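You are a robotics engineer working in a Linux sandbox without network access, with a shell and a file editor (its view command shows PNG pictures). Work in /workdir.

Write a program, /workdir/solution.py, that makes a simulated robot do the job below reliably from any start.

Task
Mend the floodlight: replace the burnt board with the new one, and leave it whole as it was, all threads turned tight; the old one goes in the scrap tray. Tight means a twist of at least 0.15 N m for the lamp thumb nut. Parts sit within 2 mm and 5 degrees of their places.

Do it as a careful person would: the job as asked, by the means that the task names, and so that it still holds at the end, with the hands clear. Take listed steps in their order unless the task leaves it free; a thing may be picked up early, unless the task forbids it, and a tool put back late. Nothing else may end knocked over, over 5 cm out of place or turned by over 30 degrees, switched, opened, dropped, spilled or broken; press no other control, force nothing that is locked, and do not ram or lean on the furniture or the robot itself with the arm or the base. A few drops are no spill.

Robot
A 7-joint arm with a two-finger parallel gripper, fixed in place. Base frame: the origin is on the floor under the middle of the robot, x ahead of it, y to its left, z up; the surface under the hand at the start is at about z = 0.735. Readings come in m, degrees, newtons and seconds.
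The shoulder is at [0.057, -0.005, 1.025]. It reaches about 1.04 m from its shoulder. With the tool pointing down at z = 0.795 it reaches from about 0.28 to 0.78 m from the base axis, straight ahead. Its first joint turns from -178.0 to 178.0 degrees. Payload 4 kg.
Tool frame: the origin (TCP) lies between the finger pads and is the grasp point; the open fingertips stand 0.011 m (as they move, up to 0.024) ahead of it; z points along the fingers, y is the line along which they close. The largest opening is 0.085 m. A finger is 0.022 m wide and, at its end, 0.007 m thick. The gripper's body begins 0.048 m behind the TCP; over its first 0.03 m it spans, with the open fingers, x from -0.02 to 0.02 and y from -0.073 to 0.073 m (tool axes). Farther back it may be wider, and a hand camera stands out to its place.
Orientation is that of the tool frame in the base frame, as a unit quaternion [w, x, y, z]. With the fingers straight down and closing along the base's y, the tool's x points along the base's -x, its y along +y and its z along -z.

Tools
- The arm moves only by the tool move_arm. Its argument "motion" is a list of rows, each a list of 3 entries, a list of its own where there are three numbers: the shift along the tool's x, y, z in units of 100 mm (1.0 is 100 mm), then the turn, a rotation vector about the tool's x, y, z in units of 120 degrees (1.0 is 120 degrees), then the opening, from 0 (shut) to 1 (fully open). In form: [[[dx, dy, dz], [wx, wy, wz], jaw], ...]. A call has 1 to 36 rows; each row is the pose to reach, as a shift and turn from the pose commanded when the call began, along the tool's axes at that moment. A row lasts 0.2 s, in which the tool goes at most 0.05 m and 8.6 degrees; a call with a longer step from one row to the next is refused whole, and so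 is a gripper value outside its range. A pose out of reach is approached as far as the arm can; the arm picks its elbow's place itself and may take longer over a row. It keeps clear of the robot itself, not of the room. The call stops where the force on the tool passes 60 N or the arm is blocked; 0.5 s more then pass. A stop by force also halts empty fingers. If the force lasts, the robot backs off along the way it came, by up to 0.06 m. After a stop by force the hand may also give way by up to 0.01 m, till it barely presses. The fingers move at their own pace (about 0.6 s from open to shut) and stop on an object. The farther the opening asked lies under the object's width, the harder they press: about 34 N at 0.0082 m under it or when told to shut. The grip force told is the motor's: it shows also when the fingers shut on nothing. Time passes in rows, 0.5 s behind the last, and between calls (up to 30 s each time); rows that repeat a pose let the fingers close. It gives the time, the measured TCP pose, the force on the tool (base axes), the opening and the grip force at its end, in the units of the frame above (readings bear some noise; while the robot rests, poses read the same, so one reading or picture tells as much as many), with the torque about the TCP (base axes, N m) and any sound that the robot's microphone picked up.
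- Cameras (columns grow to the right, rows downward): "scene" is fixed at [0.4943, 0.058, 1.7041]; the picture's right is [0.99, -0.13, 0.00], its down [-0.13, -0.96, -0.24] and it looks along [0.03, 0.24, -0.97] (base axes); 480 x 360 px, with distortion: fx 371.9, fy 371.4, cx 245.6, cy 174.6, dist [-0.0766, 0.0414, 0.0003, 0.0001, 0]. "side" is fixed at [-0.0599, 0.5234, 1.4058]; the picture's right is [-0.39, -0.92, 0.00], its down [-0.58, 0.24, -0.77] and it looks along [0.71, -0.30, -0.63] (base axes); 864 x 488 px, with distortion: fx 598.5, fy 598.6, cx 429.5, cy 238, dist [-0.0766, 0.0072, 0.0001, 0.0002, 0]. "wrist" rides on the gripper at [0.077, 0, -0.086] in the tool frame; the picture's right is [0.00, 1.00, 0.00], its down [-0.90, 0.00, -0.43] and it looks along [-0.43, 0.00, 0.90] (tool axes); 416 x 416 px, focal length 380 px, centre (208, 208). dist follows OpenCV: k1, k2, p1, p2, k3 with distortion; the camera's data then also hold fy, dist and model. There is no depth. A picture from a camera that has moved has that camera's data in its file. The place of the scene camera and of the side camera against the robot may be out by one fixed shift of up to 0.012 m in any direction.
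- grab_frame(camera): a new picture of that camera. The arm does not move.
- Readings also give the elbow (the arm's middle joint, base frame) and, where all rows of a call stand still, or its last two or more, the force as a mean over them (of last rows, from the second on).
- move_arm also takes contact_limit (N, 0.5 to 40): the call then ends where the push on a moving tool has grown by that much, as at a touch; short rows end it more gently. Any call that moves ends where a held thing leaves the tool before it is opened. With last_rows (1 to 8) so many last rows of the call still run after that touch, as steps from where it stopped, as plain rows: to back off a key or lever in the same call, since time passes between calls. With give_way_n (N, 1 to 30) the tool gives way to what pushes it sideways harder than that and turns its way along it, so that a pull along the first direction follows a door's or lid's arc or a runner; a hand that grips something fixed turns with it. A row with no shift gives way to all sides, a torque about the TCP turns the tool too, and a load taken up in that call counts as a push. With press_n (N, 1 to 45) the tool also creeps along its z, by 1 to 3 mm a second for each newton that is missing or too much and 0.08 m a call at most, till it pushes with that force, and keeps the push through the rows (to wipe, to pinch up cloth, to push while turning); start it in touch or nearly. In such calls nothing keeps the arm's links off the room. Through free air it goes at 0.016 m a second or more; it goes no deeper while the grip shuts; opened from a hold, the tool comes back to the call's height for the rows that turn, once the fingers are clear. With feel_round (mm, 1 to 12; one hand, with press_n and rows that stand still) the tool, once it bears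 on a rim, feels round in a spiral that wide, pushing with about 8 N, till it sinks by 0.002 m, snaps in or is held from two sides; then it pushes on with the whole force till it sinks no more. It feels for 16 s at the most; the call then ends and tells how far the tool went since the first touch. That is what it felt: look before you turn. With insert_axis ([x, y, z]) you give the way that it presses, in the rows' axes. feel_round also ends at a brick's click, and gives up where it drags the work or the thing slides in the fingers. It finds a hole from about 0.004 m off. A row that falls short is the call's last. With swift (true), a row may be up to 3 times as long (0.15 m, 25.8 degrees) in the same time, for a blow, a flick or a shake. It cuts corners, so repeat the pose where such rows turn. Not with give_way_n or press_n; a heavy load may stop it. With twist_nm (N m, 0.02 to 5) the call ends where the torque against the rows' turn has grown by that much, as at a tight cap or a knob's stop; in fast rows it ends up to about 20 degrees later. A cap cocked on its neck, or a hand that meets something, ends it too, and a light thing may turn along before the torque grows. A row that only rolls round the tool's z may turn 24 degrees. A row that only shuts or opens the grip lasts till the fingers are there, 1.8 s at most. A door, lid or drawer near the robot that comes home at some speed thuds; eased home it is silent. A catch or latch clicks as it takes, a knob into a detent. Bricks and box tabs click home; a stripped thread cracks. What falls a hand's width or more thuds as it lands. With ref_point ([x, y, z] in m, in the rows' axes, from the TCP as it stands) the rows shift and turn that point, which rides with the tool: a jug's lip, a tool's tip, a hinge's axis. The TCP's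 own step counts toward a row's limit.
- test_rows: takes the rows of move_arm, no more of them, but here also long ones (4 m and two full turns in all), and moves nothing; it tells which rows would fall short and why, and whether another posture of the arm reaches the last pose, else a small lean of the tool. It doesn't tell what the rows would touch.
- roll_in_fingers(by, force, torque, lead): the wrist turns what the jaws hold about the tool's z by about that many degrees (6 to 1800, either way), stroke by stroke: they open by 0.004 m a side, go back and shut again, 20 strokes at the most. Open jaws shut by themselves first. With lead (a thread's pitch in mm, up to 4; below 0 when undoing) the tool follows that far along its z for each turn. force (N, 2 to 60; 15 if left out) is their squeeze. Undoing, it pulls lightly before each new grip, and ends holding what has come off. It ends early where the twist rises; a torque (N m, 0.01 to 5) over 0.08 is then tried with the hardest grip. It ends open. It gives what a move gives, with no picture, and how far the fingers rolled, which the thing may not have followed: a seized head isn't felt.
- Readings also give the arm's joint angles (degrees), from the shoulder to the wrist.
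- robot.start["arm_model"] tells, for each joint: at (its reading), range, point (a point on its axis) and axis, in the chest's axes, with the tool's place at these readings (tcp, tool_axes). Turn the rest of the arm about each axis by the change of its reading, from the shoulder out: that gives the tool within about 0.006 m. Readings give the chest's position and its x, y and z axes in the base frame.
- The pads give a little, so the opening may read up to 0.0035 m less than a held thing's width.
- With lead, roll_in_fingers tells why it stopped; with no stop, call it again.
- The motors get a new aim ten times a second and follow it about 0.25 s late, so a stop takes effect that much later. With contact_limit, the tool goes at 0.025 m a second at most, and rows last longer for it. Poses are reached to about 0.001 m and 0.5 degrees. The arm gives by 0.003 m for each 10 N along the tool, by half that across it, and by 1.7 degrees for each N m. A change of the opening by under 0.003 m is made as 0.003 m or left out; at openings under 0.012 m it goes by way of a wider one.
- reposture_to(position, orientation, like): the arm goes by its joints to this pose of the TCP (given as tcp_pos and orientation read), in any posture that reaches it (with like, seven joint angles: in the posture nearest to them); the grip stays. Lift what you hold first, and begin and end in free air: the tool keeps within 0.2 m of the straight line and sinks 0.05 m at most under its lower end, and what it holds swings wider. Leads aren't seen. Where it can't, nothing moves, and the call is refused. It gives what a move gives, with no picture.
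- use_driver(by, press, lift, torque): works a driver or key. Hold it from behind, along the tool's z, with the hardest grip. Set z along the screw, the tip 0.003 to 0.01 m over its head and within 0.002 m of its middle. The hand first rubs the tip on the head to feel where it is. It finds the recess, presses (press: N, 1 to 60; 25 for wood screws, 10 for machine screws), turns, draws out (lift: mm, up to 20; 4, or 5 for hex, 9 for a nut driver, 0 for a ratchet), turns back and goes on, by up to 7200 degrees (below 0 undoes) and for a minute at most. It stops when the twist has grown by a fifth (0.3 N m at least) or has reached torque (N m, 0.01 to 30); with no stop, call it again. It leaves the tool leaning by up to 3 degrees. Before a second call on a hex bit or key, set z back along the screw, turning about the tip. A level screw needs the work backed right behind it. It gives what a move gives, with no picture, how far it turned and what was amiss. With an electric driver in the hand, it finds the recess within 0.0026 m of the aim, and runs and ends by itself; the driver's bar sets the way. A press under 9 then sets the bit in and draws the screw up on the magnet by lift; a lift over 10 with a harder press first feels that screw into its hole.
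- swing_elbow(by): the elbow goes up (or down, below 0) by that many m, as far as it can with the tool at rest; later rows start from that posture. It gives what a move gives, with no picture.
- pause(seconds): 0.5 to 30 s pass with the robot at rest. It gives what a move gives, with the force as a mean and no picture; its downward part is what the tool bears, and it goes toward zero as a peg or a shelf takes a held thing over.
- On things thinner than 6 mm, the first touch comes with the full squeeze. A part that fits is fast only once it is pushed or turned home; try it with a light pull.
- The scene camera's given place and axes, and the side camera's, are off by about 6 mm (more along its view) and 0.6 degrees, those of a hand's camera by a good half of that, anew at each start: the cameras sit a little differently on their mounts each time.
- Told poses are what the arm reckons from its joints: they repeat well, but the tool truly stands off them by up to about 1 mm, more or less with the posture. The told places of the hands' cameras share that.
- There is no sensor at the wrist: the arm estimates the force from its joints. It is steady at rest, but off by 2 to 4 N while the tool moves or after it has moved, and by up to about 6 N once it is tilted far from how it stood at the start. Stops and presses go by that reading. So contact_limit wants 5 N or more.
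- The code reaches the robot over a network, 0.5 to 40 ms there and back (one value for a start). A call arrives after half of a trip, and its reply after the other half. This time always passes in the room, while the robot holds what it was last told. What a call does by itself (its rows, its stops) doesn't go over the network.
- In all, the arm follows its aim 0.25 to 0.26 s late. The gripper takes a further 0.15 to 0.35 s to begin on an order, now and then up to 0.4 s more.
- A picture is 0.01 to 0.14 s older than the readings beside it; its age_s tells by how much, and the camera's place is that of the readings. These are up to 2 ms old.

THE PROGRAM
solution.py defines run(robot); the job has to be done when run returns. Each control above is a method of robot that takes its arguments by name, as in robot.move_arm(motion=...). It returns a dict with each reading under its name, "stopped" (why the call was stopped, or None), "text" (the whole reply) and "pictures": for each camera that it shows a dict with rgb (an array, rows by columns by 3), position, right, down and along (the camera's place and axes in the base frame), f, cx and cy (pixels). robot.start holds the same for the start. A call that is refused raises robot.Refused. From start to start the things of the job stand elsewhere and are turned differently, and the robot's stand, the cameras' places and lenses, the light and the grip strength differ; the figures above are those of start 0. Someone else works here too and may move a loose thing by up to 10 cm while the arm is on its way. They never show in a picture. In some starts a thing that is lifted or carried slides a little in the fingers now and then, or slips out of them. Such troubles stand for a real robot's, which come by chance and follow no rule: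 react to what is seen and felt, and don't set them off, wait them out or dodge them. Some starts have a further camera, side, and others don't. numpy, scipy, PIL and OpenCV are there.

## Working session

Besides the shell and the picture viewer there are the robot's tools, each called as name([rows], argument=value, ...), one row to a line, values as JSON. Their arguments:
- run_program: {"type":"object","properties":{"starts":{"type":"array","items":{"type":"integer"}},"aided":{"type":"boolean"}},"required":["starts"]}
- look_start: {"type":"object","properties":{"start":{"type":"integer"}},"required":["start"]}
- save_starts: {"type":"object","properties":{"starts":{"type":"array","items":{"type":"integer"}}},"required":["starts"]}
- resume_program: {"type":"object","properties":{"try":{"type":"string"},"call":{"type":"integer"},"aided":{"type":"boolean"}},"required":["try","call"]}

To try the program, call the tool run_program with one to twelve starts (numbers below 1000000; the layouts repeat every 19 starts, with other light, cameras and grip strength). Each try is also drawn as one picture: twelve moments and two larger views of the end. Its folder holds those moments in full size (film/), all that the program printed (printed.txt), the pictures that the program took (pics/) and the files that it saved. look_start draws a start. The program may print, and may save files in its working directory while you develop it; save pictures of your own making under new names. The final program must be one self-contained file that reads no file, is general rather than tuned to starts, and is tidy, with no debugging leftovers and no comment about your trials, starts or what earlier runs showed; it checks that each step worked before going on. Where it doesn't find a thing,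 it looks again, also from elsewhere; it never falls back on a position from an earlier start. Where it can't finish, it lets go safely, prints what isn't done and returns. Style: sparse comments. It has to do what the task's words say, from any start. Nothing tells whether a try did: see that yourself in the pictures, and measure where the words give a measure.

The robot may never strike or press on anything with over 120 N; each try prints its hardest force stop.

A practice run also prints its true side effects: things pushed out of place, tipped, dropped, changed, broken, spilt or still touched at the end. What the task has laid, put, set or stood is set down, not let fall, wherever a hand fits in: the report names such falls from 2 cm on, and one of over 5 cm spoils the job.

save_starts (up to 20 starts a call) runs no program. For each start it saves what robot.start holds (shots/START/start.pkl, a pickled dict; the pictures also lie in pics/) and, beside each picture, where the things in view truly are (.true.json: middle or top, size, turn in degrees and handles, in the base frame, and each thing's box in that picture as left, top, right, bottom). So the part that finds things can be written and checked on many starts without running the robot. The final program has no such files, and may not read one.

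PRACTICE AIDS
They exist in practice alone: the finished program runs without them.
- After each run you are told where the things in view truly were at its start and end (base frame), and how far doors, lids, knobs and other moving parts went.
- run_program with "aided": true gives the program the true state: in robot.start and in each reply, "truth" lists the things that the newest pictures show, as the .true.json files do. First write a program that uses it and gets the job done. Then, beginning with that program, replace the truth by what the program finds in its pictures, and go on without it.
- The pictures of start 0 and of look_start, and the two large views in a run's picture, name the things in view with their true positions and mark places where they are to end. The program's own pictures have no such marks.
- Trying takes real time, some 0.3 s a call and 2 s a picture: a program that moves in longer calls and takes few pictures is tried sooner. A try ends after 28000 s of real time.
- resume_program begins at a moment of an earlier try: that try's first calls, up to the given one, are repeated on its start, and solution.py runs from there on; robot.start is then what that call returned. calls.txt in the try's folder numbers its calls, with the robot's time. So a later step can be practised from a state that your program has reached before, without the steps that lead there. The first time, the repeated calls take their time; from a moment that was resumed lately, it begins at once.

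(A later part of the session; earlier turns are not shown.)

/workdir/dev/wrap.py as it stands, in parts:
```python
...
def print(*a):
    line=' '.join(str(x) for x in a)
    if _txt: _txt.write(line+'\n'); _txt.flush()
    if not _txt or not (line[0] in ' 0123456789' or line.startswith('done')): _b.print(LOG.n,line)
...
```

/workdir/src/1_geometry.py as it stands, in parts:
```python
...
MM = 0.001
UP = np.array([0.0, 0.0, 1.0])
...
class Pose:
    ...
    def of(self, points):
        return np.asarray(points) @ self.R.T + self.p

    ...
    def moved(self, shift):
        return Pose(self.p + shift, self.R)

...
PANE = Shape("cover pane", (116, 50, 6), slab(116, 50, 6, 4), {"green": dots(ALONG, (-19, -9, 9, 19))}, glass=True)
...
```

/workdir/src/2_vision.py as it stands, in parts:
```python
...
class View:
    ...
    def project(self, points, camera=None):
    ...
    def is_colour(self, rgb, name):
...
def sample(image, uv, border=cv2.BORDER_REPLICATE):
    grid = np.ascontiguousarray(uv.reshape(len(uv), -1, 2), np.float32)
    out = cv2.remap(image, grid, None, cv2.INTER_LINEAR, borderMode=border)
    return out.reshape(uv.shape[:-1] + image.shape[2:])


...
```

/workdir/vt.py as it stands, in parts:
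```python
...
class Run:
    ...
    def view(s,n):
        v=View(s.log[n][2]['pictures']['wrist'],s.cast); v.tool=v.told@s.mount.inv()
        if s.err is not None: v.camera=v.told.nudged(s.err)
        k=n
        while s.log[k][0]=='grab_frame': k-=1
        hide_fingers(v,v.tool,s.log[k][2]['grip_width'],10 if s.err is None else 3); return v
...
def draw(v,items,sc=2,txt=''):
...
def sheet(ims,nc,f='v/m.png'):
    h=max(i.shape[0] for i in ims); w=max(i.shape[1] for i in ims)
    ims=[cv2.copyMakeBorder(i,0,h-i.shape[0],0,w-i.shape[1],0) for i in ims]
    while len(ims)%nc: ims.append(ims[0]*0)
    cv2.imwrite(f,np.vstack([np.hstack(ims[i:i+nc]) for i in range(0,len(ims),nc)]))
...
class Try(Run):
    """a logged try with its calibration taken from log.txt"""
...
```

run_program(starts=[33,12,28,29,42,44])

```text
start 33: the program ran to its end; ended at 670 s after 305 calls; force stops 0; side effects: none; picture: runs/012_start33/film.png
truly, at the start (base frame, m): new board middle [0.429, 0.593, 0.749], turned -40.0 degrees; spacer plate middle [0.506, 0.435, 0.78], turned -45.0 degrees; reflector block middle [0.506, 0.435, 0.792], turned -45.0 degrees; cover pane middle [0.506, 0.435, 0.804], turned -45.0 degrees; front frame middle [0.506, 0.435, 0.811], turned -45.0 degrees; lamp thumb nut middle [0.47, 0.47, 0.822], turned -45.0 degrees; lamp thumb nut middle [0.541, 0.4, 0.822], turned -45.0 degrees; burnt board middle [0.506, 0.435, 0.775], turned -45.0 degrees; scrap tray top [0.587, 0.314, 0.739], turned -42.0 degrees; scrap tray middle [0.587, 0.314, 0.747], turned -42.0 degrees
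truly, at the end (base frame, m): new board middle [0.506, 0.435, 0.775], turned -45.0 degrees; spacer plate middle [0.506, 0.435, 0.78], turned -45.0 degrees; reflector block middle [0.506, 0.435, 0.792], turned -45.0 degrees; cover pane middle [0.505, 0.435, 0.804], turned -45.0 degrees; front frame middle [0.285, 0.424, 0.751], turned -41.0 degrees; lamp thumb nut middle [0.456, 0.263, 0.742], turned 31.0 degrees; lamp thumb nut middle [0.38, 0.314, 0.742], turned 56.0 degrees; burnt board middle [0.586, 0.313, 0.741], turned -132.0 degrees; scrap tray top [0.587, 0.314, 0.739], turned -42.0 degrees; scrap tray middle [0.587, 0.314, 0.747], turned -42.0 degrees; ribbed parts rest middle [0.361, 0.514, 0.741], turned -40.0 degrees; leaflet middle [0.655, 0.653, 0.868], turned -49.0 degrees; o-ring tin middle [0.237, 0.647, 0.744], turned -37.0 degrees; spare cell case middle [0.315, 0.725, 0.744], turned -49.0 degrees
truly, parts that move: blue shipping box right side turns from 90 (shut) to 0 (open) degrees: 0 at the start, 0 to 0 on the way, 0 at the end; blue shipping box right back ear turns from 90 (shut) to 0 (open) degrees: 0 at the start, 0 to 0 on the way, 0 at the end; blue shipping box right front ear turns from 90 (shut) to 0 (open) degrees: -0 at the start, -0 to -0 on the way, -0 at the end; blue shipping box right lid wing turns from 90 (shut) to 0 (open) degrees: 0 at the start, 0 to 0 on the way, 0 at the end
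303 Not done, from this step on: put on the cover pane (the cover pane can't be gripped).

start 12: the program ran to its end; ended at 678 s after 321 calls; force stops 0; side effects: none; picture: runs/012_start12/film.png
truly, at the start (base frame, m): new board middle [0.395, 0.629, 0.749], turned -26.0 degrees; spacer plate middle [0.47, 0.4, 0.78], turned -45.0 degrees; reflector block middle [0.47, 0.4, 0.792], turned -45.0 degrees; cover pane middle [0.47, 0.4, 0.804], turned -45.0 degrees; front frame middle [0.47, 0.4, 0.811], turned -45.0 degrees; lamp thumb nut middle [0.435, 0.435, 0.822], turned -45.0 degrees; lamp thumb nut middle [0.506, 0.364, 0.822], turned -45.0 degrees; burnt board middle [0.47, 0.4, 0.775], turned -45.0 degrees; scrap tray top [0.573, 0.301, 0.739], turned -52.0 degrees; ribbed parts rest middle [0.35, 0.534, 0.741], turned -26.0 degrees; o-ring tin middle [0.202, 0.612, 0.744], turned -37.0 degrees; blue shipping box right front ear middle [0.088, 0.625, 0.736], turned to -0.0 degrees (shut 90.0, open 0.0); spare cell case middle [0.279, 0.689, 0.744], turned -49.0 degrees; blue shipping box right side middle [0.15, 0.686, 0.736], turned to 0.0 degrees (shut 90.0, open 0.0)
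truly, at the end (base frame, m): new board middle [0.471, 0.4, 0.775], turned -45.0 degrees; spacer plate middle [0.47, 0.399, 0.78], turned -45.0 degrees; reflector block middle [0.47, 0.399, 0.792], turned -45.0 degrees; cover pane middle [0.471, 0.4, 0.804], turned -45.0 degrees; front frame middle [0.299, 0.428, 0.751], turned -26.0 degrees; lamp thumb nut middle [0.446, 0.254, 0.742], turned 34.0 degrees; lamp thumb nut middle [0.472, 0.22, 0.742], turned 52.0 degrees; burnt board middle [0.574, 0.3, 0.741], turned -141.0 degrees; scrap tray top [0.573, 0.301, 0.739], turned -52.0 degrees; scrap tray middle [0.573, 0.301, 0.747], turned -52.0 degrees; ribbed parts rest middle [0.35, 0.534, 0.741], turned -26.0 degrees; leaflet middle [0.615, 0.673, 0.868], turned -40.0 degrees; o-ring tin middle [0.202, 0.612, 0.744], turned -37.0 degrees; spare cell case middle [0.279, 0.689, 0.744], turned -49.0 degrees
truly, parts that move: blue shipping box right front ear turns from 90 (shut) to 0 (open) degrees: -0 at the start, -0 to -0 on the way, -0 at the end; blue shipping box right side turns from 90 (shut) to 0 (open) degrees: 0 at the start, 0 to 0 on the way, 0 at the end; blue shipping box right back ear turns from 90 (shut) to 0 (open) degrees: 0 at the start, 0 to 0 on the way, 0 at the end; blue shipping box right lid wing turns from 90 (shut) to 0 (open) degrees: 0 at the start, 0 to 0 on the way, 0 at the end
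151 Looking again: the spacer plate slipped out of the fingers.
319 Not done, from this step on: put on the cover pane (the cover pane can't be gripped).

start 28: the program ran to its end; ended at 901 s after 403 calls; force stops 0; side effects: none; picture: runs/012_start28/film.png
truly, at the start (base frame, m): new board middle [0.489, 0.436, 0.749], turned -57.0 degrees; spacer plate middle [0.541, 0.258, 0.78], turned -45.0 degrees; reflector block middle [0.541, 0.258, 0.792], turned -45.0 degrees; cover pane middle [0.541, 0.258, 0.804], turned -45.0 degrees; front frame middle [0.541, 0.258, 0.811], turned -45.0 degrees; lamp thumb nut middle [0.506, 0.293, 0.822], turned -45.0 degrees; lamp thumb nut middle [0.576, 0.223, 0.822], turned -45.0 degrees; burnt board middle [0.541, 0.258, 0.775], turned -45.0 degrees; scrap tray top [0.663, 0.167, 0.739], turned -62.0 degrees; o-ring tin middle [0.272, 0.47, 0.744], turned -37.0 degrees; ribbed parts rest middle [0.401, 0.379, 0.741], turned -57.0 degrees; blue shipping box right front ear middle [0.159, 0.483, 0.736], turned to -0.0 degrees (shut 90.0, open 0.0); spare cell case middle [0.35, 0.548, 0.744], turned -49.0 degrees; blue shipping box right side middle [0.221, 0.545, 0.736], turned to 0.0 degrees (shut 90.0, open 0.0); blue shipping box right back ear middle [0.281, 0.605, 0.736], turned to 0.0 degrees (shut 90.0, open 0.0)
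truly, at the end (base frame, m): new board middle [0.542, 0.258, 0.775], turned -45.0 degrees; spacer plate middle [0.541, 0.258, 0.78], turned -45.0 degrees; reflector block middle [0.541, 0.258, 0.792], turned -45.0 degrees; cover pane middle [0.541, 0.258, 0.804], turned -45.0 degrees; front frame middle [0.541, 0.259, 0.811], turned -45.0 degrees; lamp thumb nut middle [0.506, 0.293, 0.822], turned 55.0 degrees; lamp thumb nut middle [0.576, 0.223, 0.822], turned 43.0 degrees; burnt board middle [0.662, 0.167, 0.741], turned -151.0 degrees; scrap tray top [0.663, 0.167, 0.739], turned -62.0 degrees; scrap tray middle [0.663, 0.167, 0.747], turned -62.0 degrees; leaflet middle [0.731, 0.466, 0.868], turned -42.0 degrees; ribbed parts rest middle [0.401, 0.379, 0.741], turned -57.0 degrees
truly, parts that move: blue shipping box right front ear turns from 90 (shut) to 0 (open) degrees: -0 at the start, -0 to -0 on the way, -0 at the end; blue shipping box right side turns from 90 (shut) to 0 (open) degrees: 0 at the start, 0 to 0 on the way, 0 at the end; blue shipping box right back ear turns from 90 (shut) to 0 (open) degrees: 0 at the start, 0 to 0 on the way, 0 at the end; blue shipping box wall top turns from 90 (shut) to 0 (open) degrees: -0 at the start, -0 to -0 on the way, -0 at the end; blue shipping box right lid wing turns from 90 (shut) to 0 (open) degrees: 0 at the start, 0 to 0 on the way, 0 at the end
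401 The floodlight is mended.

start 29: the program ran to its end; ended at 823 s after 351 calls; force stops 0; side effects: none; picture: runs/012_start29/film.png
truly, at the start (base frame, m): new board middle [0.378, 0.568, 0.749], turned -42.0 degrees; spacer plate middle [0.435, 0.364, 0.78], turned -45.0 degrees; reflector block middle [0.435, 0.364, 0.792], turned -45.0 degrees; cover pane middle [0.435, 0.364, 0.804], turned -45.0 degrees; front frame middle [0.435, 0.364, 0.811], turned -45.0 degrees; lamp thumb nut middle [0.4, 0.4, 0.822], turned -45.0 degrees; lamp thumb nut middle [0.47, 0.329, 0.822], turned -45.0 degrees; burnt board middle [0.435, 0.364, 0.775], turned -45.0 degrees; scrap tray top [0.507, 0.226, 0.739], turned -32.0 degrees; scrap tray middle [0.507, 0.226, 0.747], turned -32.0 degrees
truly, at the end (base frame, m): new board middle [0.435, 0.364, 0.775], turned -45.0 degrees; spacer plate middle [0.435, 0.364, 0.78], turned -45.0 degrees; reflector block middle [0.436, 0.364, 0.792], turned -45.0 degrees; cover pane middle [0.435, 0.364, 0.804], turned -46.0 degrees; front frame middle [0.436, 0.364, 0.811], turned -45.0 degrees; lamp thumb nut middle [0.4, 0.4, 0.822], turned 45.0 degrees; lamp thumb nut middle [0.47, 0.329, 0.822], turned 57.0 degrees; burnt board middle [0.507, 0.226, 0.741], turned -122.0 degrees; scrap tray top [0.507, 0.226, 0.739], turned -32.0 degrees; scrap tray middle [0.507, 0.226, 0.747], turned -32.0 degrees; ribbed parts rest middle [0.308, 0.49, 0.741], turned -42.0 degrees; leaflet middle [0.72, 0.497, 0.868], turned -52.0 degrees
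truly, parts that move: blue shipping box right side turns from 90 (shut) to 0 (open) degrees: 0 at the start, 0 to 0 on the way, 0 at the end; blue shipping box right back ear turns from 90 (shut) to 0 (open) degrees: 0 at the start, 0 to 0 on the way, 0 at the end; blue shipping box right front ear turns from 90 (shut) to 0 (open) degrees: -0 at the start, -0 to -0 on the way, -0 at the end; blue shipping box right lid wing turns from 90 (shut) to 0 (open) degrees: 0 at the start, 0 to 0 on the way, 0 at the end
349 The floodlight is mended.

start 42: the program ran to its end; ended at 882 s after 381 calls; force stops 0; side effects: none; picture: runs/012_start42/film.png
truly, at the start (base frame, m): new board middle [0.47, 0.595, 0.749], turned -55.0 degrees; spacer plate middle [0.47, 0.4, 0.78], turned -45.0 degrees; reflector block middle [0.47, 0.4, 0.792], turned -45.0 degrees; cover pane middle [0.47, 0.4, 0.804], turned -45.0 degrees; front frame middle [0.47, 0.4, 0.811], turned -45.0 degrees; lamp thumb nut middle [0.435, 0.435, 0.822], turned -45.0 degrees; lamp thumb nut middle [0.506, 0.364, 0.822], turned -45.0 degrees; burnt board middle [0.47, 0.4, 0.775], turned -45.0 degrees; scrap tray top [0.667, 0.364, 0.739], turned -61.0 degrees; o-ring tin middle [0.202, 0.612, 0.744], turned -37.0 degrees
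truly, at the end (base frame, m): new board middle [0.471, 0.4, 0.775], turned -45.0 degrees; spacer plate middle [0.469, 0.4, 0.78], turned -45.0 degrees; reflector block middle [0.47, 0.4, 0.792], turned -45.0 degrees; cover pane middle [0.469, 0.399, 0.804], turned -45.0 degrees; front frame middle [0.47, 0.4, 0.811], turned -45.0 degrees; lamp thumb nut middle [0.435, 0.435, 0.822], turned 44.0 degrees; lamp thumb nut middle [0.506, 0.364, 0.822], turned 50.0 degrees; burnt board middle [0.667, 0.365, 0.741], turned -151.0 degrees; scrap tray top [0.667, 0.364, 0.739], turned -61.0 degrees; scrap tray middle [0.667, 0.364, 0.747], turned -61.0 degrees; ribbed parts rest middle [0.385, 0.534, 0.741], turned -55.0 degrees; leaflet middle [0.746, 0.605, 0.868], turned -44.0 degrees
truly, parts that move: blue shipping box right side turns from 90 (shut) to 0 (open) degrees: 0 at the start, 0 to 0 on the way, 0 at the end; blue shipping box right back ear turns from 90 (shut) to 0 (open) degrees: 0 at the start, 0 to 0 on the way, 0 at the end; blue shipping box right front ear turns from 90 (shut) to 0 (open) degrees: -0 at the start, -0 to -0 on the way, -0 at the end; blue shipping box right lid wing turns from 90 (shut) to 0 (open) degrees: 0 at the start, 0 to 0 on the way, 0 at the end
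131 Looking again: the reflector block slipped out of the fingers.
176 Looking again: the burnt board slipped out of the fingers.
379 The floodlight is mended.

start 44: the program ran to its end; ended at 637 s after 301 calls; force stops 0; side effects: none; picture: runs/012_start44/film.png
truly, at the start (base frame, m): new board middle [0.433, 0.581, 0.749], turned -62.0 degrees; spacer plate middle [0.435, 0.435, 0.78], turned -45.0 degrees; reflector block middle [0.435, 0.435, 0.792], turned -45.0 degrees; cover pane middle [0.435, 0.435, 0.804], turned -45.0 degrees; front frame middle [0.435, 0.435, 0.811], turned -45.0 degrees; lamp thumb nut middle [0.4, 0.47, 0.822], turned -45.0 degrees; lamp thumb nut middle [0.47, 0.4, 0.822], turned -45.0 degrees; burnt board middle [0.435, 0.435, 0.775], turned -45.0 degrees; scrap tray top [0.565, 0.373, 0.739], turned -23.0 degrees; scrap tray middle [0.565, 0.373, 0.747], turned -23.0 degrees
truly, at the end (base frame, m): new board middle [0.435, 0.435, 0.775], turned -45.0 degrees; spacer plate middle [0.435, 0.435, 0.78], turned -45.0 degrees; reflector block middle [0.435, 0.434, 0.792], turned -45.0 degrees; cover pane middle [0.435, 0.434, 0.804], turned -45.0 degrees; front frame middle [0.236, 0.478, 0.751], turned -62.0 degrees; lamp thumb nut middle [0.432, 0.305, 0.742], turned 33.0 degrees; lamp thumb nut middle [0.462, 0.275, 0.742], turned 50.0 degrees; burnt board middle [0.563, 0.374, 0.741], turned -113.0 degrees; scrap tray top [0.565, 0.373, 0.739], turned -23.0 degrees; ribbed parts rest middle [0.34, 0.532, 0.741], turned -62.0 degrees; scrap tray middle [0.565, 0.373, 0.747], turned -23.0 degrees; leaflet middle [0.693, 0.608, 0.868], turned -39.0 degrees; o-ring tin middle [0.166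, 0.647, 0.744], turned -37.0 degrees; spare cell case middle [0.244, 0.725, 0.744], turned -49.0 degrees
truly, parts that move: blue shipping box right side turns from 90 (shut) to 0 (open) degrees: 0 at the start, 0 to 0 on the way, 0 at the end; blue shipping box right back ear turns from 90 (shut) to 0 (open) degrees: 0 at the start, 0 to 0 on the way, 0 at the end; blue shipping box right front ear turns from 90 (shut) to 0 (open) degrees: -0 at the start, -0 to -0 on the way, -0 at the end; blue shipping box right lid wing turns from 90 (shut) to 0 (open) degrees: 0 at the start, 0 to 0 on the way, 0 at the end
298 Not done, from this step on: put on the cover pane (the cover pane can't be gripped).
```

```bash
cd /workdir; cat > c.sh <<'E'
#!/bin/bash
# c.sh RUN FROM TO
sed -n "/^$2 /,/^$3 /p" runs/$1/log.txt | sed -e 's/out of reach, approached as far as the arm can//' -e 's/(1 is at the shoulder)//' -e 's/; the commanded pose is now the measured one//' -e 's/>straight_to//' -e 's/_check_hold>//' -e 's/ j [-0-9 ]*/ /' -e 's/stopped in row//' | cut -c1-${4:-150}
E
chmod +x c.sh; n=$(grep -n 'done: put on the reflector' runs/012_start44/log.txt | cut -d: -f1); sed -n "$((n+1))p" runs/012_start44/log.txt | cut -c1-20; ./c.sh 012_start44 240 266; python3 odd.py 012 | grep -v 'Looking\|nut_rise' | cut -c1-150 | head -70
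```

```text
224 travel>go>straig
240 rise>go t521.7 [434.5 435.3 869.8] F [-0.3, 0.2, -0.1] w58.8/0 
241 PIC 
      fit cover pane [434.6 436.  809.6] y135.1 t7.3 e0.79 c1.00 v1.00
242 travel>go t522.6 [435.4 437.  870.2] F [-0.9, -0.6, -0.1] w58.8/0 
243 pick_up>travel>feel_to t524.4 [435.2 437.1 843.5] F [-0.7, 0.2, 1.4] w58.8/0 
244 PIC pick_up
      fit cover pane [434.3 435.4 807. ] y135.1 t0.5 e0.95 c1.00 v1.00
      fit cover pane [434.2 435.4 807.1] y135.1 t0.0 e0.97 c1.00 v1.00
245 pick_up>go t525.4 [435.2 437.1 843.8] F [-0.6, 0.2, 1.5] w58.8/0 
246 pick_up>feel_to t527.4 [435.7 437.  826.7] F [-0.5, 0.8, 1.3] w58.8/0 
247 PIC pick_up
      fit cover pane [434.1 435.5 807.3] y135.1 t0.1 e0.98 c1.00 v1.00
248 pick_up>grip t528.8 [447.4 448.4 836.4] F [18.5, 19.6, 5.7] w13.6/38 
249 pick_up>grip t530.9 [447.2 447.6 837. ] F [-1.6, -0.1, 1.5] w59.7/0 
250 pick_up>go t531.8 [435.3 436.9 843.3] F [0.4, -0.9, -0.3] w59.7/0 
251 rise>go t532.7 [435.3 437.2 870.6] F [0.7, 0.3, -0.1] w59.7/0 
252 travel>go t538.2 [435.  435.4 869.8] F [-1.1, 0.0, 0.3] w59.7/0 
253 pick_up>travel>feel_to t540.1 [434.5 435.6 841.3] F [-0.8, 0.4, 0.7] w59.7/0 
254 PIC pick_up
      fit cover pane [434.1 435.3 807.1] y134.9 t0.4 e0.97 c0.55 v1.00
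      detect cover pane 0.7s [435.7 452.  737.8] y135.3 t1.5 e0.56 c0.89 v1.00 | [435.6 450.5 744.6] y135.5 t3.2 e0.51 c0.84 v1.00
      detect cover pane 0.5s [438.6 430.7 807.2] y134.9 t0.6 e0.78 c0.55 v1.00 | [446.5 423.2 807.3] y134.9 t2.6 e0.59 c0.66 v1.00
      fit cover pane [435.7 451.2 741.1] y135.0 t0.0 e0.52 c0.91 v1.00
255 rise>go t542.3 [435.  435.7 870.8] F [-0.3, -0.6, 0.9] w59.7/0 
256 travel>go t546.0 [436.1 451.3 870.5] F [0.0, -0.1, 1.0] w20.7/0 
257 drag_clear>travel>feel_to t548.6 [435.6 451.4 831.1] F [-1.3, -0.3, 2.4] w20.7/0 |  5: CONTACT 
258 drag_clear>travel>feel_to t549.6 [435.5 451.4 831.1] F [-0.9, 0.1, 2.4] w20.7/0 |  2: CONTACT 
259 rise>go t550.5 [436.  451.4 871. ] F [0.2, -0.3, 0.7] w20.4/0 
260 travel>go t552.9 [435.7 451.6 869.7] F [-0.1, 0.3, 0.5] w85.2/0 
261 PIC drag_clear>locate>look_at
      fit cover pane [436.8 448.5 739.7] y136.5 t4.1 e0.17 c0.80 v1.00
      detect cover pane 1.0s [450.6 429.8 732.2] y135.0 t3.0 e0.56 c0.98 v1.00 | [432.8 416.4 743.5] y134.1 t4.4 e0.55 c0.95 v1.00
      detect cover pane 0.5s [434.5 435.6 807.4] y135.0 t0.2 e0.96 c1.00 v1.00 | [427.3 443.1 807. ] y135.0 t1.9 e0.77 c0.91 v1.00
      fit cover pane [434.5 435.6 807.1] y135.0 t0.0 e0.97 c1.00 v1.00
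262 travel>go t559.7 [434.7 435.6 869.9] F [-0.2, 0.3, 0.8] w59.2/0 
263 pick_up>travel>feel_to t561.6 [434.8 435.5 840.7] F [-0.2, 1.0, 2.0] w59.2/0 
264 PIC pick_up
      fit cover pane [434.4 435.5 807.2] y135.0 t0.5 e0.95 c0.55 v1.00
      detect cover pane 0.7s [435.8 452.7 736.9] y135.9 t4.4 e0.57 c0.82 v1.00 | [435.6 451.5 741.2] y135.5 t2.6 e0.53 c0.82 v1.00
      detect cover pane 0.5s [434.4 435.5 807.2] y135.0 t0.5 e0.95 c0.55 v1.00 | [447.2 423.2 807.3] y135.1 t2.7 e0.56 c0.61 v1.00
265 rise>go t563.8 [434.5 435.2 870.5] F [-2.0, 0.1, 1.3] w59.2/0 
266 travel>go t567.0 [436.4 452.7 870.2] F [-1.5, -0.3, 0.0] w21.3/0 
== 012_start12
  s1 46 check_hold: HOLD [-1.91 -0.4  11.88] [-0. -0.  0.] was [ 0.    0.   11.97] [0. 0. 0.]
  s5 135 check_hold: HOLD [ 1.17 -0.41  7.78] [ 0.1 -1.5 -0.1] was [ 0.89 -0.38  3.02] [ 0.1  0.  -0.1]
  s6 151 straight_to: 151 travel>go>straight_to t389.4 [402.9 499.  869.4] F [0.0, -1.8, -0.9] w0.0/30 j 34 59 -52 62 44 77 65 | stopped in row 6: the
  s6 153 : fit spacer plate [469.3 401.7 784.7] y135.4 t1.2 e0.57 c0.00 v0.62
  s6 153 : detect spacer plate 1.0s [443.1 507.6 743.4] y161.8 t1.9 e0.98 c1.00 v0.94 
  s11 276 pick_up: detect cover pane 0.7s [471.2 415.  745.3] y134.5 t4.1 e0.59 c0.89 v1.00 
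  s11 279 feel_to: 279 drag_clear>travel>feel_to t585.4 [471.3 415.2 830.8] F [-0.4, -0.2, 0.2] w20.7/0 j 30 52 -30 71 26 62 11 | stopped i
  s11 280 feel_to: 280 drag_clear>travel>feel_to t586.4 [471.3 415.2 830.8] F [-0.2, -0.8, 0.2] w20.7/0 j 30 52 -29 71 26 62 11 | stopped i
  s11 283 look_at: fit cover pane [471.1 412.2 740.6] y135.3 t6.3 e0.13 c0.80 v1.00
  s11 283 look_at: detect cover pane 1.2s [480.4 395.6 756.1] y135.1 t1.3 e0.55 c0.95 v1.00 
  s11 286 pick_up: detect cover pane 0.8s [471.6 414.  749.8] y134.1 t7.1 e0.59 c0.84 v1.00 
  s11 289 feel_to: 289 drag_clear>travel>feel_to t607.4 [471.9 413.5 830.8] F [-0.3, -1.0, 0.2] w21.3/0 j 30 52 -29 72 25 62 11 | stopped i
  s11 290 feel_to: 290 drag_clear>travel>feel_to t608.5 [472.  413.8 830.8] F [-0.4, -0.8, -1.1] w21.3/0 j 30 52 -29 72 25 62 11 | stopped 
  s11 293 look_at: fit cover pane [471.3 414.2 746.2] y132.0 t9.9 e0.08 c0.70 v1.00
  s11 293 look_at: detect cover pane 1.2s [477.3 398.8 757.2] y135.1 t1.1 e0.56 c0.98 v1.00 
  s11 296 pick_up: detect cover pane 1.1s [472.  414.  749.4] y133.9 t7.4 e0.57 c0.86 v1.00 
  s11 299 feel_to: 299 drag_clear>travel>feel_to t629.9 [471.9 413.8 830.8] F [-0.2, -1.3, 0.8] w21.3/0 j 31 52 -28 71 25 62 11 | stopped i
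  s11 300 feel_to: 300 drag_clear>travel>feel_to t630.9 [471.9 413.9 830.9] F [0.0, -0.2, -0.2] w21.3/0 j 31 52 -28 71 25 62 11 | stopped i
  s11 303 look_at: fit cover pane [470.9 413.9 745.5] y131.9 t10.8 e0.06 c0.77 v1.00
  s11 303 look_at: detect cover pane 1.3s [479.5 396.9 758.3] y135.1 t0.6 e0.59 c0.95 v1.00 
  s11 306 pick_up: detect cover pane 1.1s [472.8 413.8 748.3] y134.3 t7.3 e0.57 c0.86 v1.00 
  s11 309 feel_to: 309 drag_clear>travel>feel_to t655.4 [472.3 413.4 830.9] F [0.0, 0.2, 1.7] w21.3/0 j 21 59 -53 71 47 70 119 | stopped in
  s11 310 feel_to: 310 drag_clear>travel>feel_to t656.4 [472.1 413.6 830.9] F [0.1, 0.1, 0.6] w21.3/0 j 21 59 -53 71 47 70 119 | stopped in
  s11 313 look_at: fit cover pane [472.7 415.  747.1] y133.9 t8.5 e0.06 c0.57 v1.00
  s11 313 look_at: detect cover pane 1.4s [483.2 395.8 736.9] y135.3 t3.0 e0.57 c0.98 v1.00 
  s11 316 pick_up: detect cover pane 0.7s [471.7 416.7 743.9] y135.0 t3.8 e0.52 c0.91 v1.00 
  s11 319 look_at: Not done, from this step on: put on the cover pane (the cover pane can't be gripped).
== 012_start28
  s9 205 : detect spacer plate 1.0s [666.9 111.3 741.1] y28.8 t3.1 e0.50 c1.00 v0.94 
  s10 208 pick_up: fit reflector block [454.1 193.7 753.8] y136.5 t5.8 e0.03 c1.00 v1.00
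  s10 208 pick_up: detect reflector block 0.7s [437.9 215.4 754.4] y48.9 t7.4 e0.21 c1.00 v0.98 
  s10 211 look_at: fit reflector block [453.5 192.9 754.9] y135.1 t1.0 e0.02 c1.00 v1.00
  s10 211 look_at: detect reflector block 1.0s [373.4 157.8 753.6] y142.5 t0.3 e0.96 c1.00 v0.79 
  s11 261 pick_up: detect cover pane 0.7s [544.9 272.4 745.1] y135.4 t1.4 e0.55 c0.98 v1.00 
  s11 265 pick_up: fit cover pane [553.7 246.1 807.4] y135.3 t2.3 e0.55 c0.84 v1.00
  s11 265 pick_up: detect cover pane 0.8s [531.4 248.4 749.1] y135.4 t1.0 e0.52 c0.98 v1.00 
  s11 291 straight_to: RETRY 291 stack>go>straight_to t598.4 [533.7 265.1 852.9] F [0.6, -1.7, -0.2] w50.0/40 j 3 52 -49 81 41 65
  s15 401 : The floodlight is mended.
== 012_start29
  s11 240 check_hold: HOLD [ 1.09 -0.41 11.44] [-0.1  0.1 -0.2] was [-0.14 -0.41  8.56] [-0.1  0.2 -0. ]
  s13 277 check_hold: HOLD [-1.71 -0.33 11.79] [0.1 0.3 0. ] was [-0.46  0.   11.89] [0.1 0.3 0. ]
  s15 349 : The floodlight is mended.
== 012_start33
  s7 159 check_hold: HOLD [ 0.33 -0.23 13.32] [ 1.8 -0.   0. ] was [ 0.36  0.   10.44] [ 0.4 -0.1 -0.1]
  s11 248 grip: 248 pick_up>grip t537.0 [508.3 437.2 831. ] F [1.5, 0.9, -0.4] w0.0/29 j 29 64 -42 51 38 80 72 | stopped in row 1: the held thing left
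  s11 254 pick_up: detect cover pane 0.7s [504.3 452.2 739.1] y135.0 t1.4 e0.55 c0.80 v1.00 
  s11 260 pick_up: detect cover pane 0.7s [504.8 451.3 743.3] y135.7 t3.9 e0.52 c0.82 v1.00 
  s11 266 pick_up: detect cover pane 1.0s [504.2 451.9 742.2] y136.2 t6.3 e0.52 c0.82 v1.00 
  s11 272 pick_up: detect cover pane 0.7s [507.9 447.7 745.4] y135.5 t3.0 e0.49 c0.77 v1.00 
  s11 278 pick_up: detect cover pane 1.0s [504.1 452.7 737.9] y135.2 t1.8 e0.53 c0.80 v1.00 
  s11 284 pick_up: detect cover pane 0.9s [504.1 452.  741.2] y136.0 t5.6 e0.49 c0.82 v1.00 
  s11 290 pick_up: detect cover pane 0.7s [504.4 454.8 731.6] y135.9 t4.7 e0.50 c0.82 v1.00 
  s11 296 pick_up: detect cover pane 1.0s [508.  448.3 743.3] y135.7 t4.8 e0.55 c0.77 v1.00 
  s11 299 feel_to: 299 drag_clear>travel>feel_to t660.7 [507.8 447.5 830.9] F [1.2, 0.7, -0.1] w21.2/0 j 34 57 -26 57 23 69 -12 | stopped i
  s11 300 feel_to: 300 drag_clear>travel>feel_to t661.8 [508.2 448.3 831. ] F [1.3, 0.4, -1.2] w21.2/0 j 34 58 -25 57 23 69 -12 | stopped i
  s11 303 look_at: fit cover pane [507.4 447.1 740.8] y135.7 t3.8 e0.20 c0.82 v1.00
  s11 303 look_at: detect cover pane 1.2s [517.  431.2 747.3] y134.6 t4.6 e0.54 c0.95 v1.00 
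  s11 303 look_at: Not done, from this step on: put on the cover pane (the cover pane can't be gripped).
== 012_start42
  s1 52 check_hold: HOLD [-2.    0.16 12.  ] [-0. -0.  0.] was [ 0.    0.   12.02] [0. 0. 0.]
  s2 82 check_hold: HOLD [-1.81  0.17 12.37] [ 0. -0. -0.] was [ 0.    0.   12.37] [0. 0. 0.]
  s4 116 check_hold: HOLD [-0.79  0.23 19.01] [-0.  -0.3  0.1] was [-0.07  0.   15.84] [ 0.  -0.   0.1]
  s5 131 feel_to: 131 pick_up>lift>feel_to t367.4 [470.5 400.  839.8] F [0.5, 1.5, -0.7] w0.0/4 j 19 58 -53 73 46 70 60 | stopped in row 4: the held t
  s7 176 feel_to: 176 pick_up>lift>feel_to t436.4 [470.2 399.7 819.5] F [0.6, -0.2, -1.2] w38.8/2 j 20 58 -50 74 45 66 60 | stopped in row 4: the held
  s8 210 check_hold: HOLD [-0.11  0.19 13.88] [-0.6 -0.1  0.1] was [-0.3   0.   10.11] [0.2 0.1 0. ]
  s15 379 : The floodlight is mended.
== 012_start44
  s1 44 check_hold: HOLD [-0.8   0.35 10.01] [ 0.1 -1.2 -0. ] was [ 0.    0.   12.49] [0. 0. 0.]
  s2 74 check_hold: HOLD [-1.21  0.24 11.5 ] [ 0. -0.  0.] was [ 0.    0.   11.59] [0. 0. 0.]
```

```bash
cd /workdir; cat > t19.py <<'E'
from vt import *
ims=[]
for name,ns in (('012_start44',(241,254)),('012_start12',(276,))):
  t=Try(name)
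  for n in ns:
    v=t.view(n); seat=t.lamp.moved(-UP*8*MM); im=draw(v,[(PANE,seat)],1.4,str(n))
    uv=v.project(seat.of(PANE.colours['green'])); ok=v.is_colour(sample(v.soft,uv),'green')
    for q,o in zip(uv,ok): cv2.circle(im,tuple((q*1.4).astype(int).tolist()),3,(255,0,0) if o else (0,0,255),1)
    c=sample(v.soft,uv)/v.cast; print(n,(c[:,1]/c[:,0]).round(2)[::3],(c[:,1]/c[:,2]).round(2)[::3],c[::6,1].round())
    ims.append(im)
sheet(ims,3)
E
python3 t19.py
```

```text
241 [1.07 1.08 1.07 1.12 1.08 1.09 1.07 1.11 1.09 1.07 1.09 1.11 1.09 1.07 1.08] [1.03 1.04 1.03 1.06 1.04 1.05 1.04 1.05 1.03 1.04 1.04 1.06 1.03 1.03 1.03] [106. 106. 104. 107. 106. 112. 120. 119.]
254 [1.09 1.07 1.08 1.12 1.1  1.1  1.01 1.12 1.11 1.12 1.03 1.14 1.11 1.12 1.06] [1.02 1.04 1.03 1.05 1.03 1.01 1.04 1.05 1.02 1.   1.02 1.05 1.01 1.   1.01] [128. 101. 125. 165. 144. 153. 147. 178.]
276 [1.09 1.08 1.1  1.12 1.1  1.1  1.   1.13 1.09 1.12 1.03 1.13 1.1  1.12 1.09] [1.05 1.05 1.05 1.06 1.03 1.01 1.04 1.05 1.01 0.98 1.04 1.04 1.   0.99 1.01] [116. 101. 116. 154. 136. 148. 135. 144.]
```

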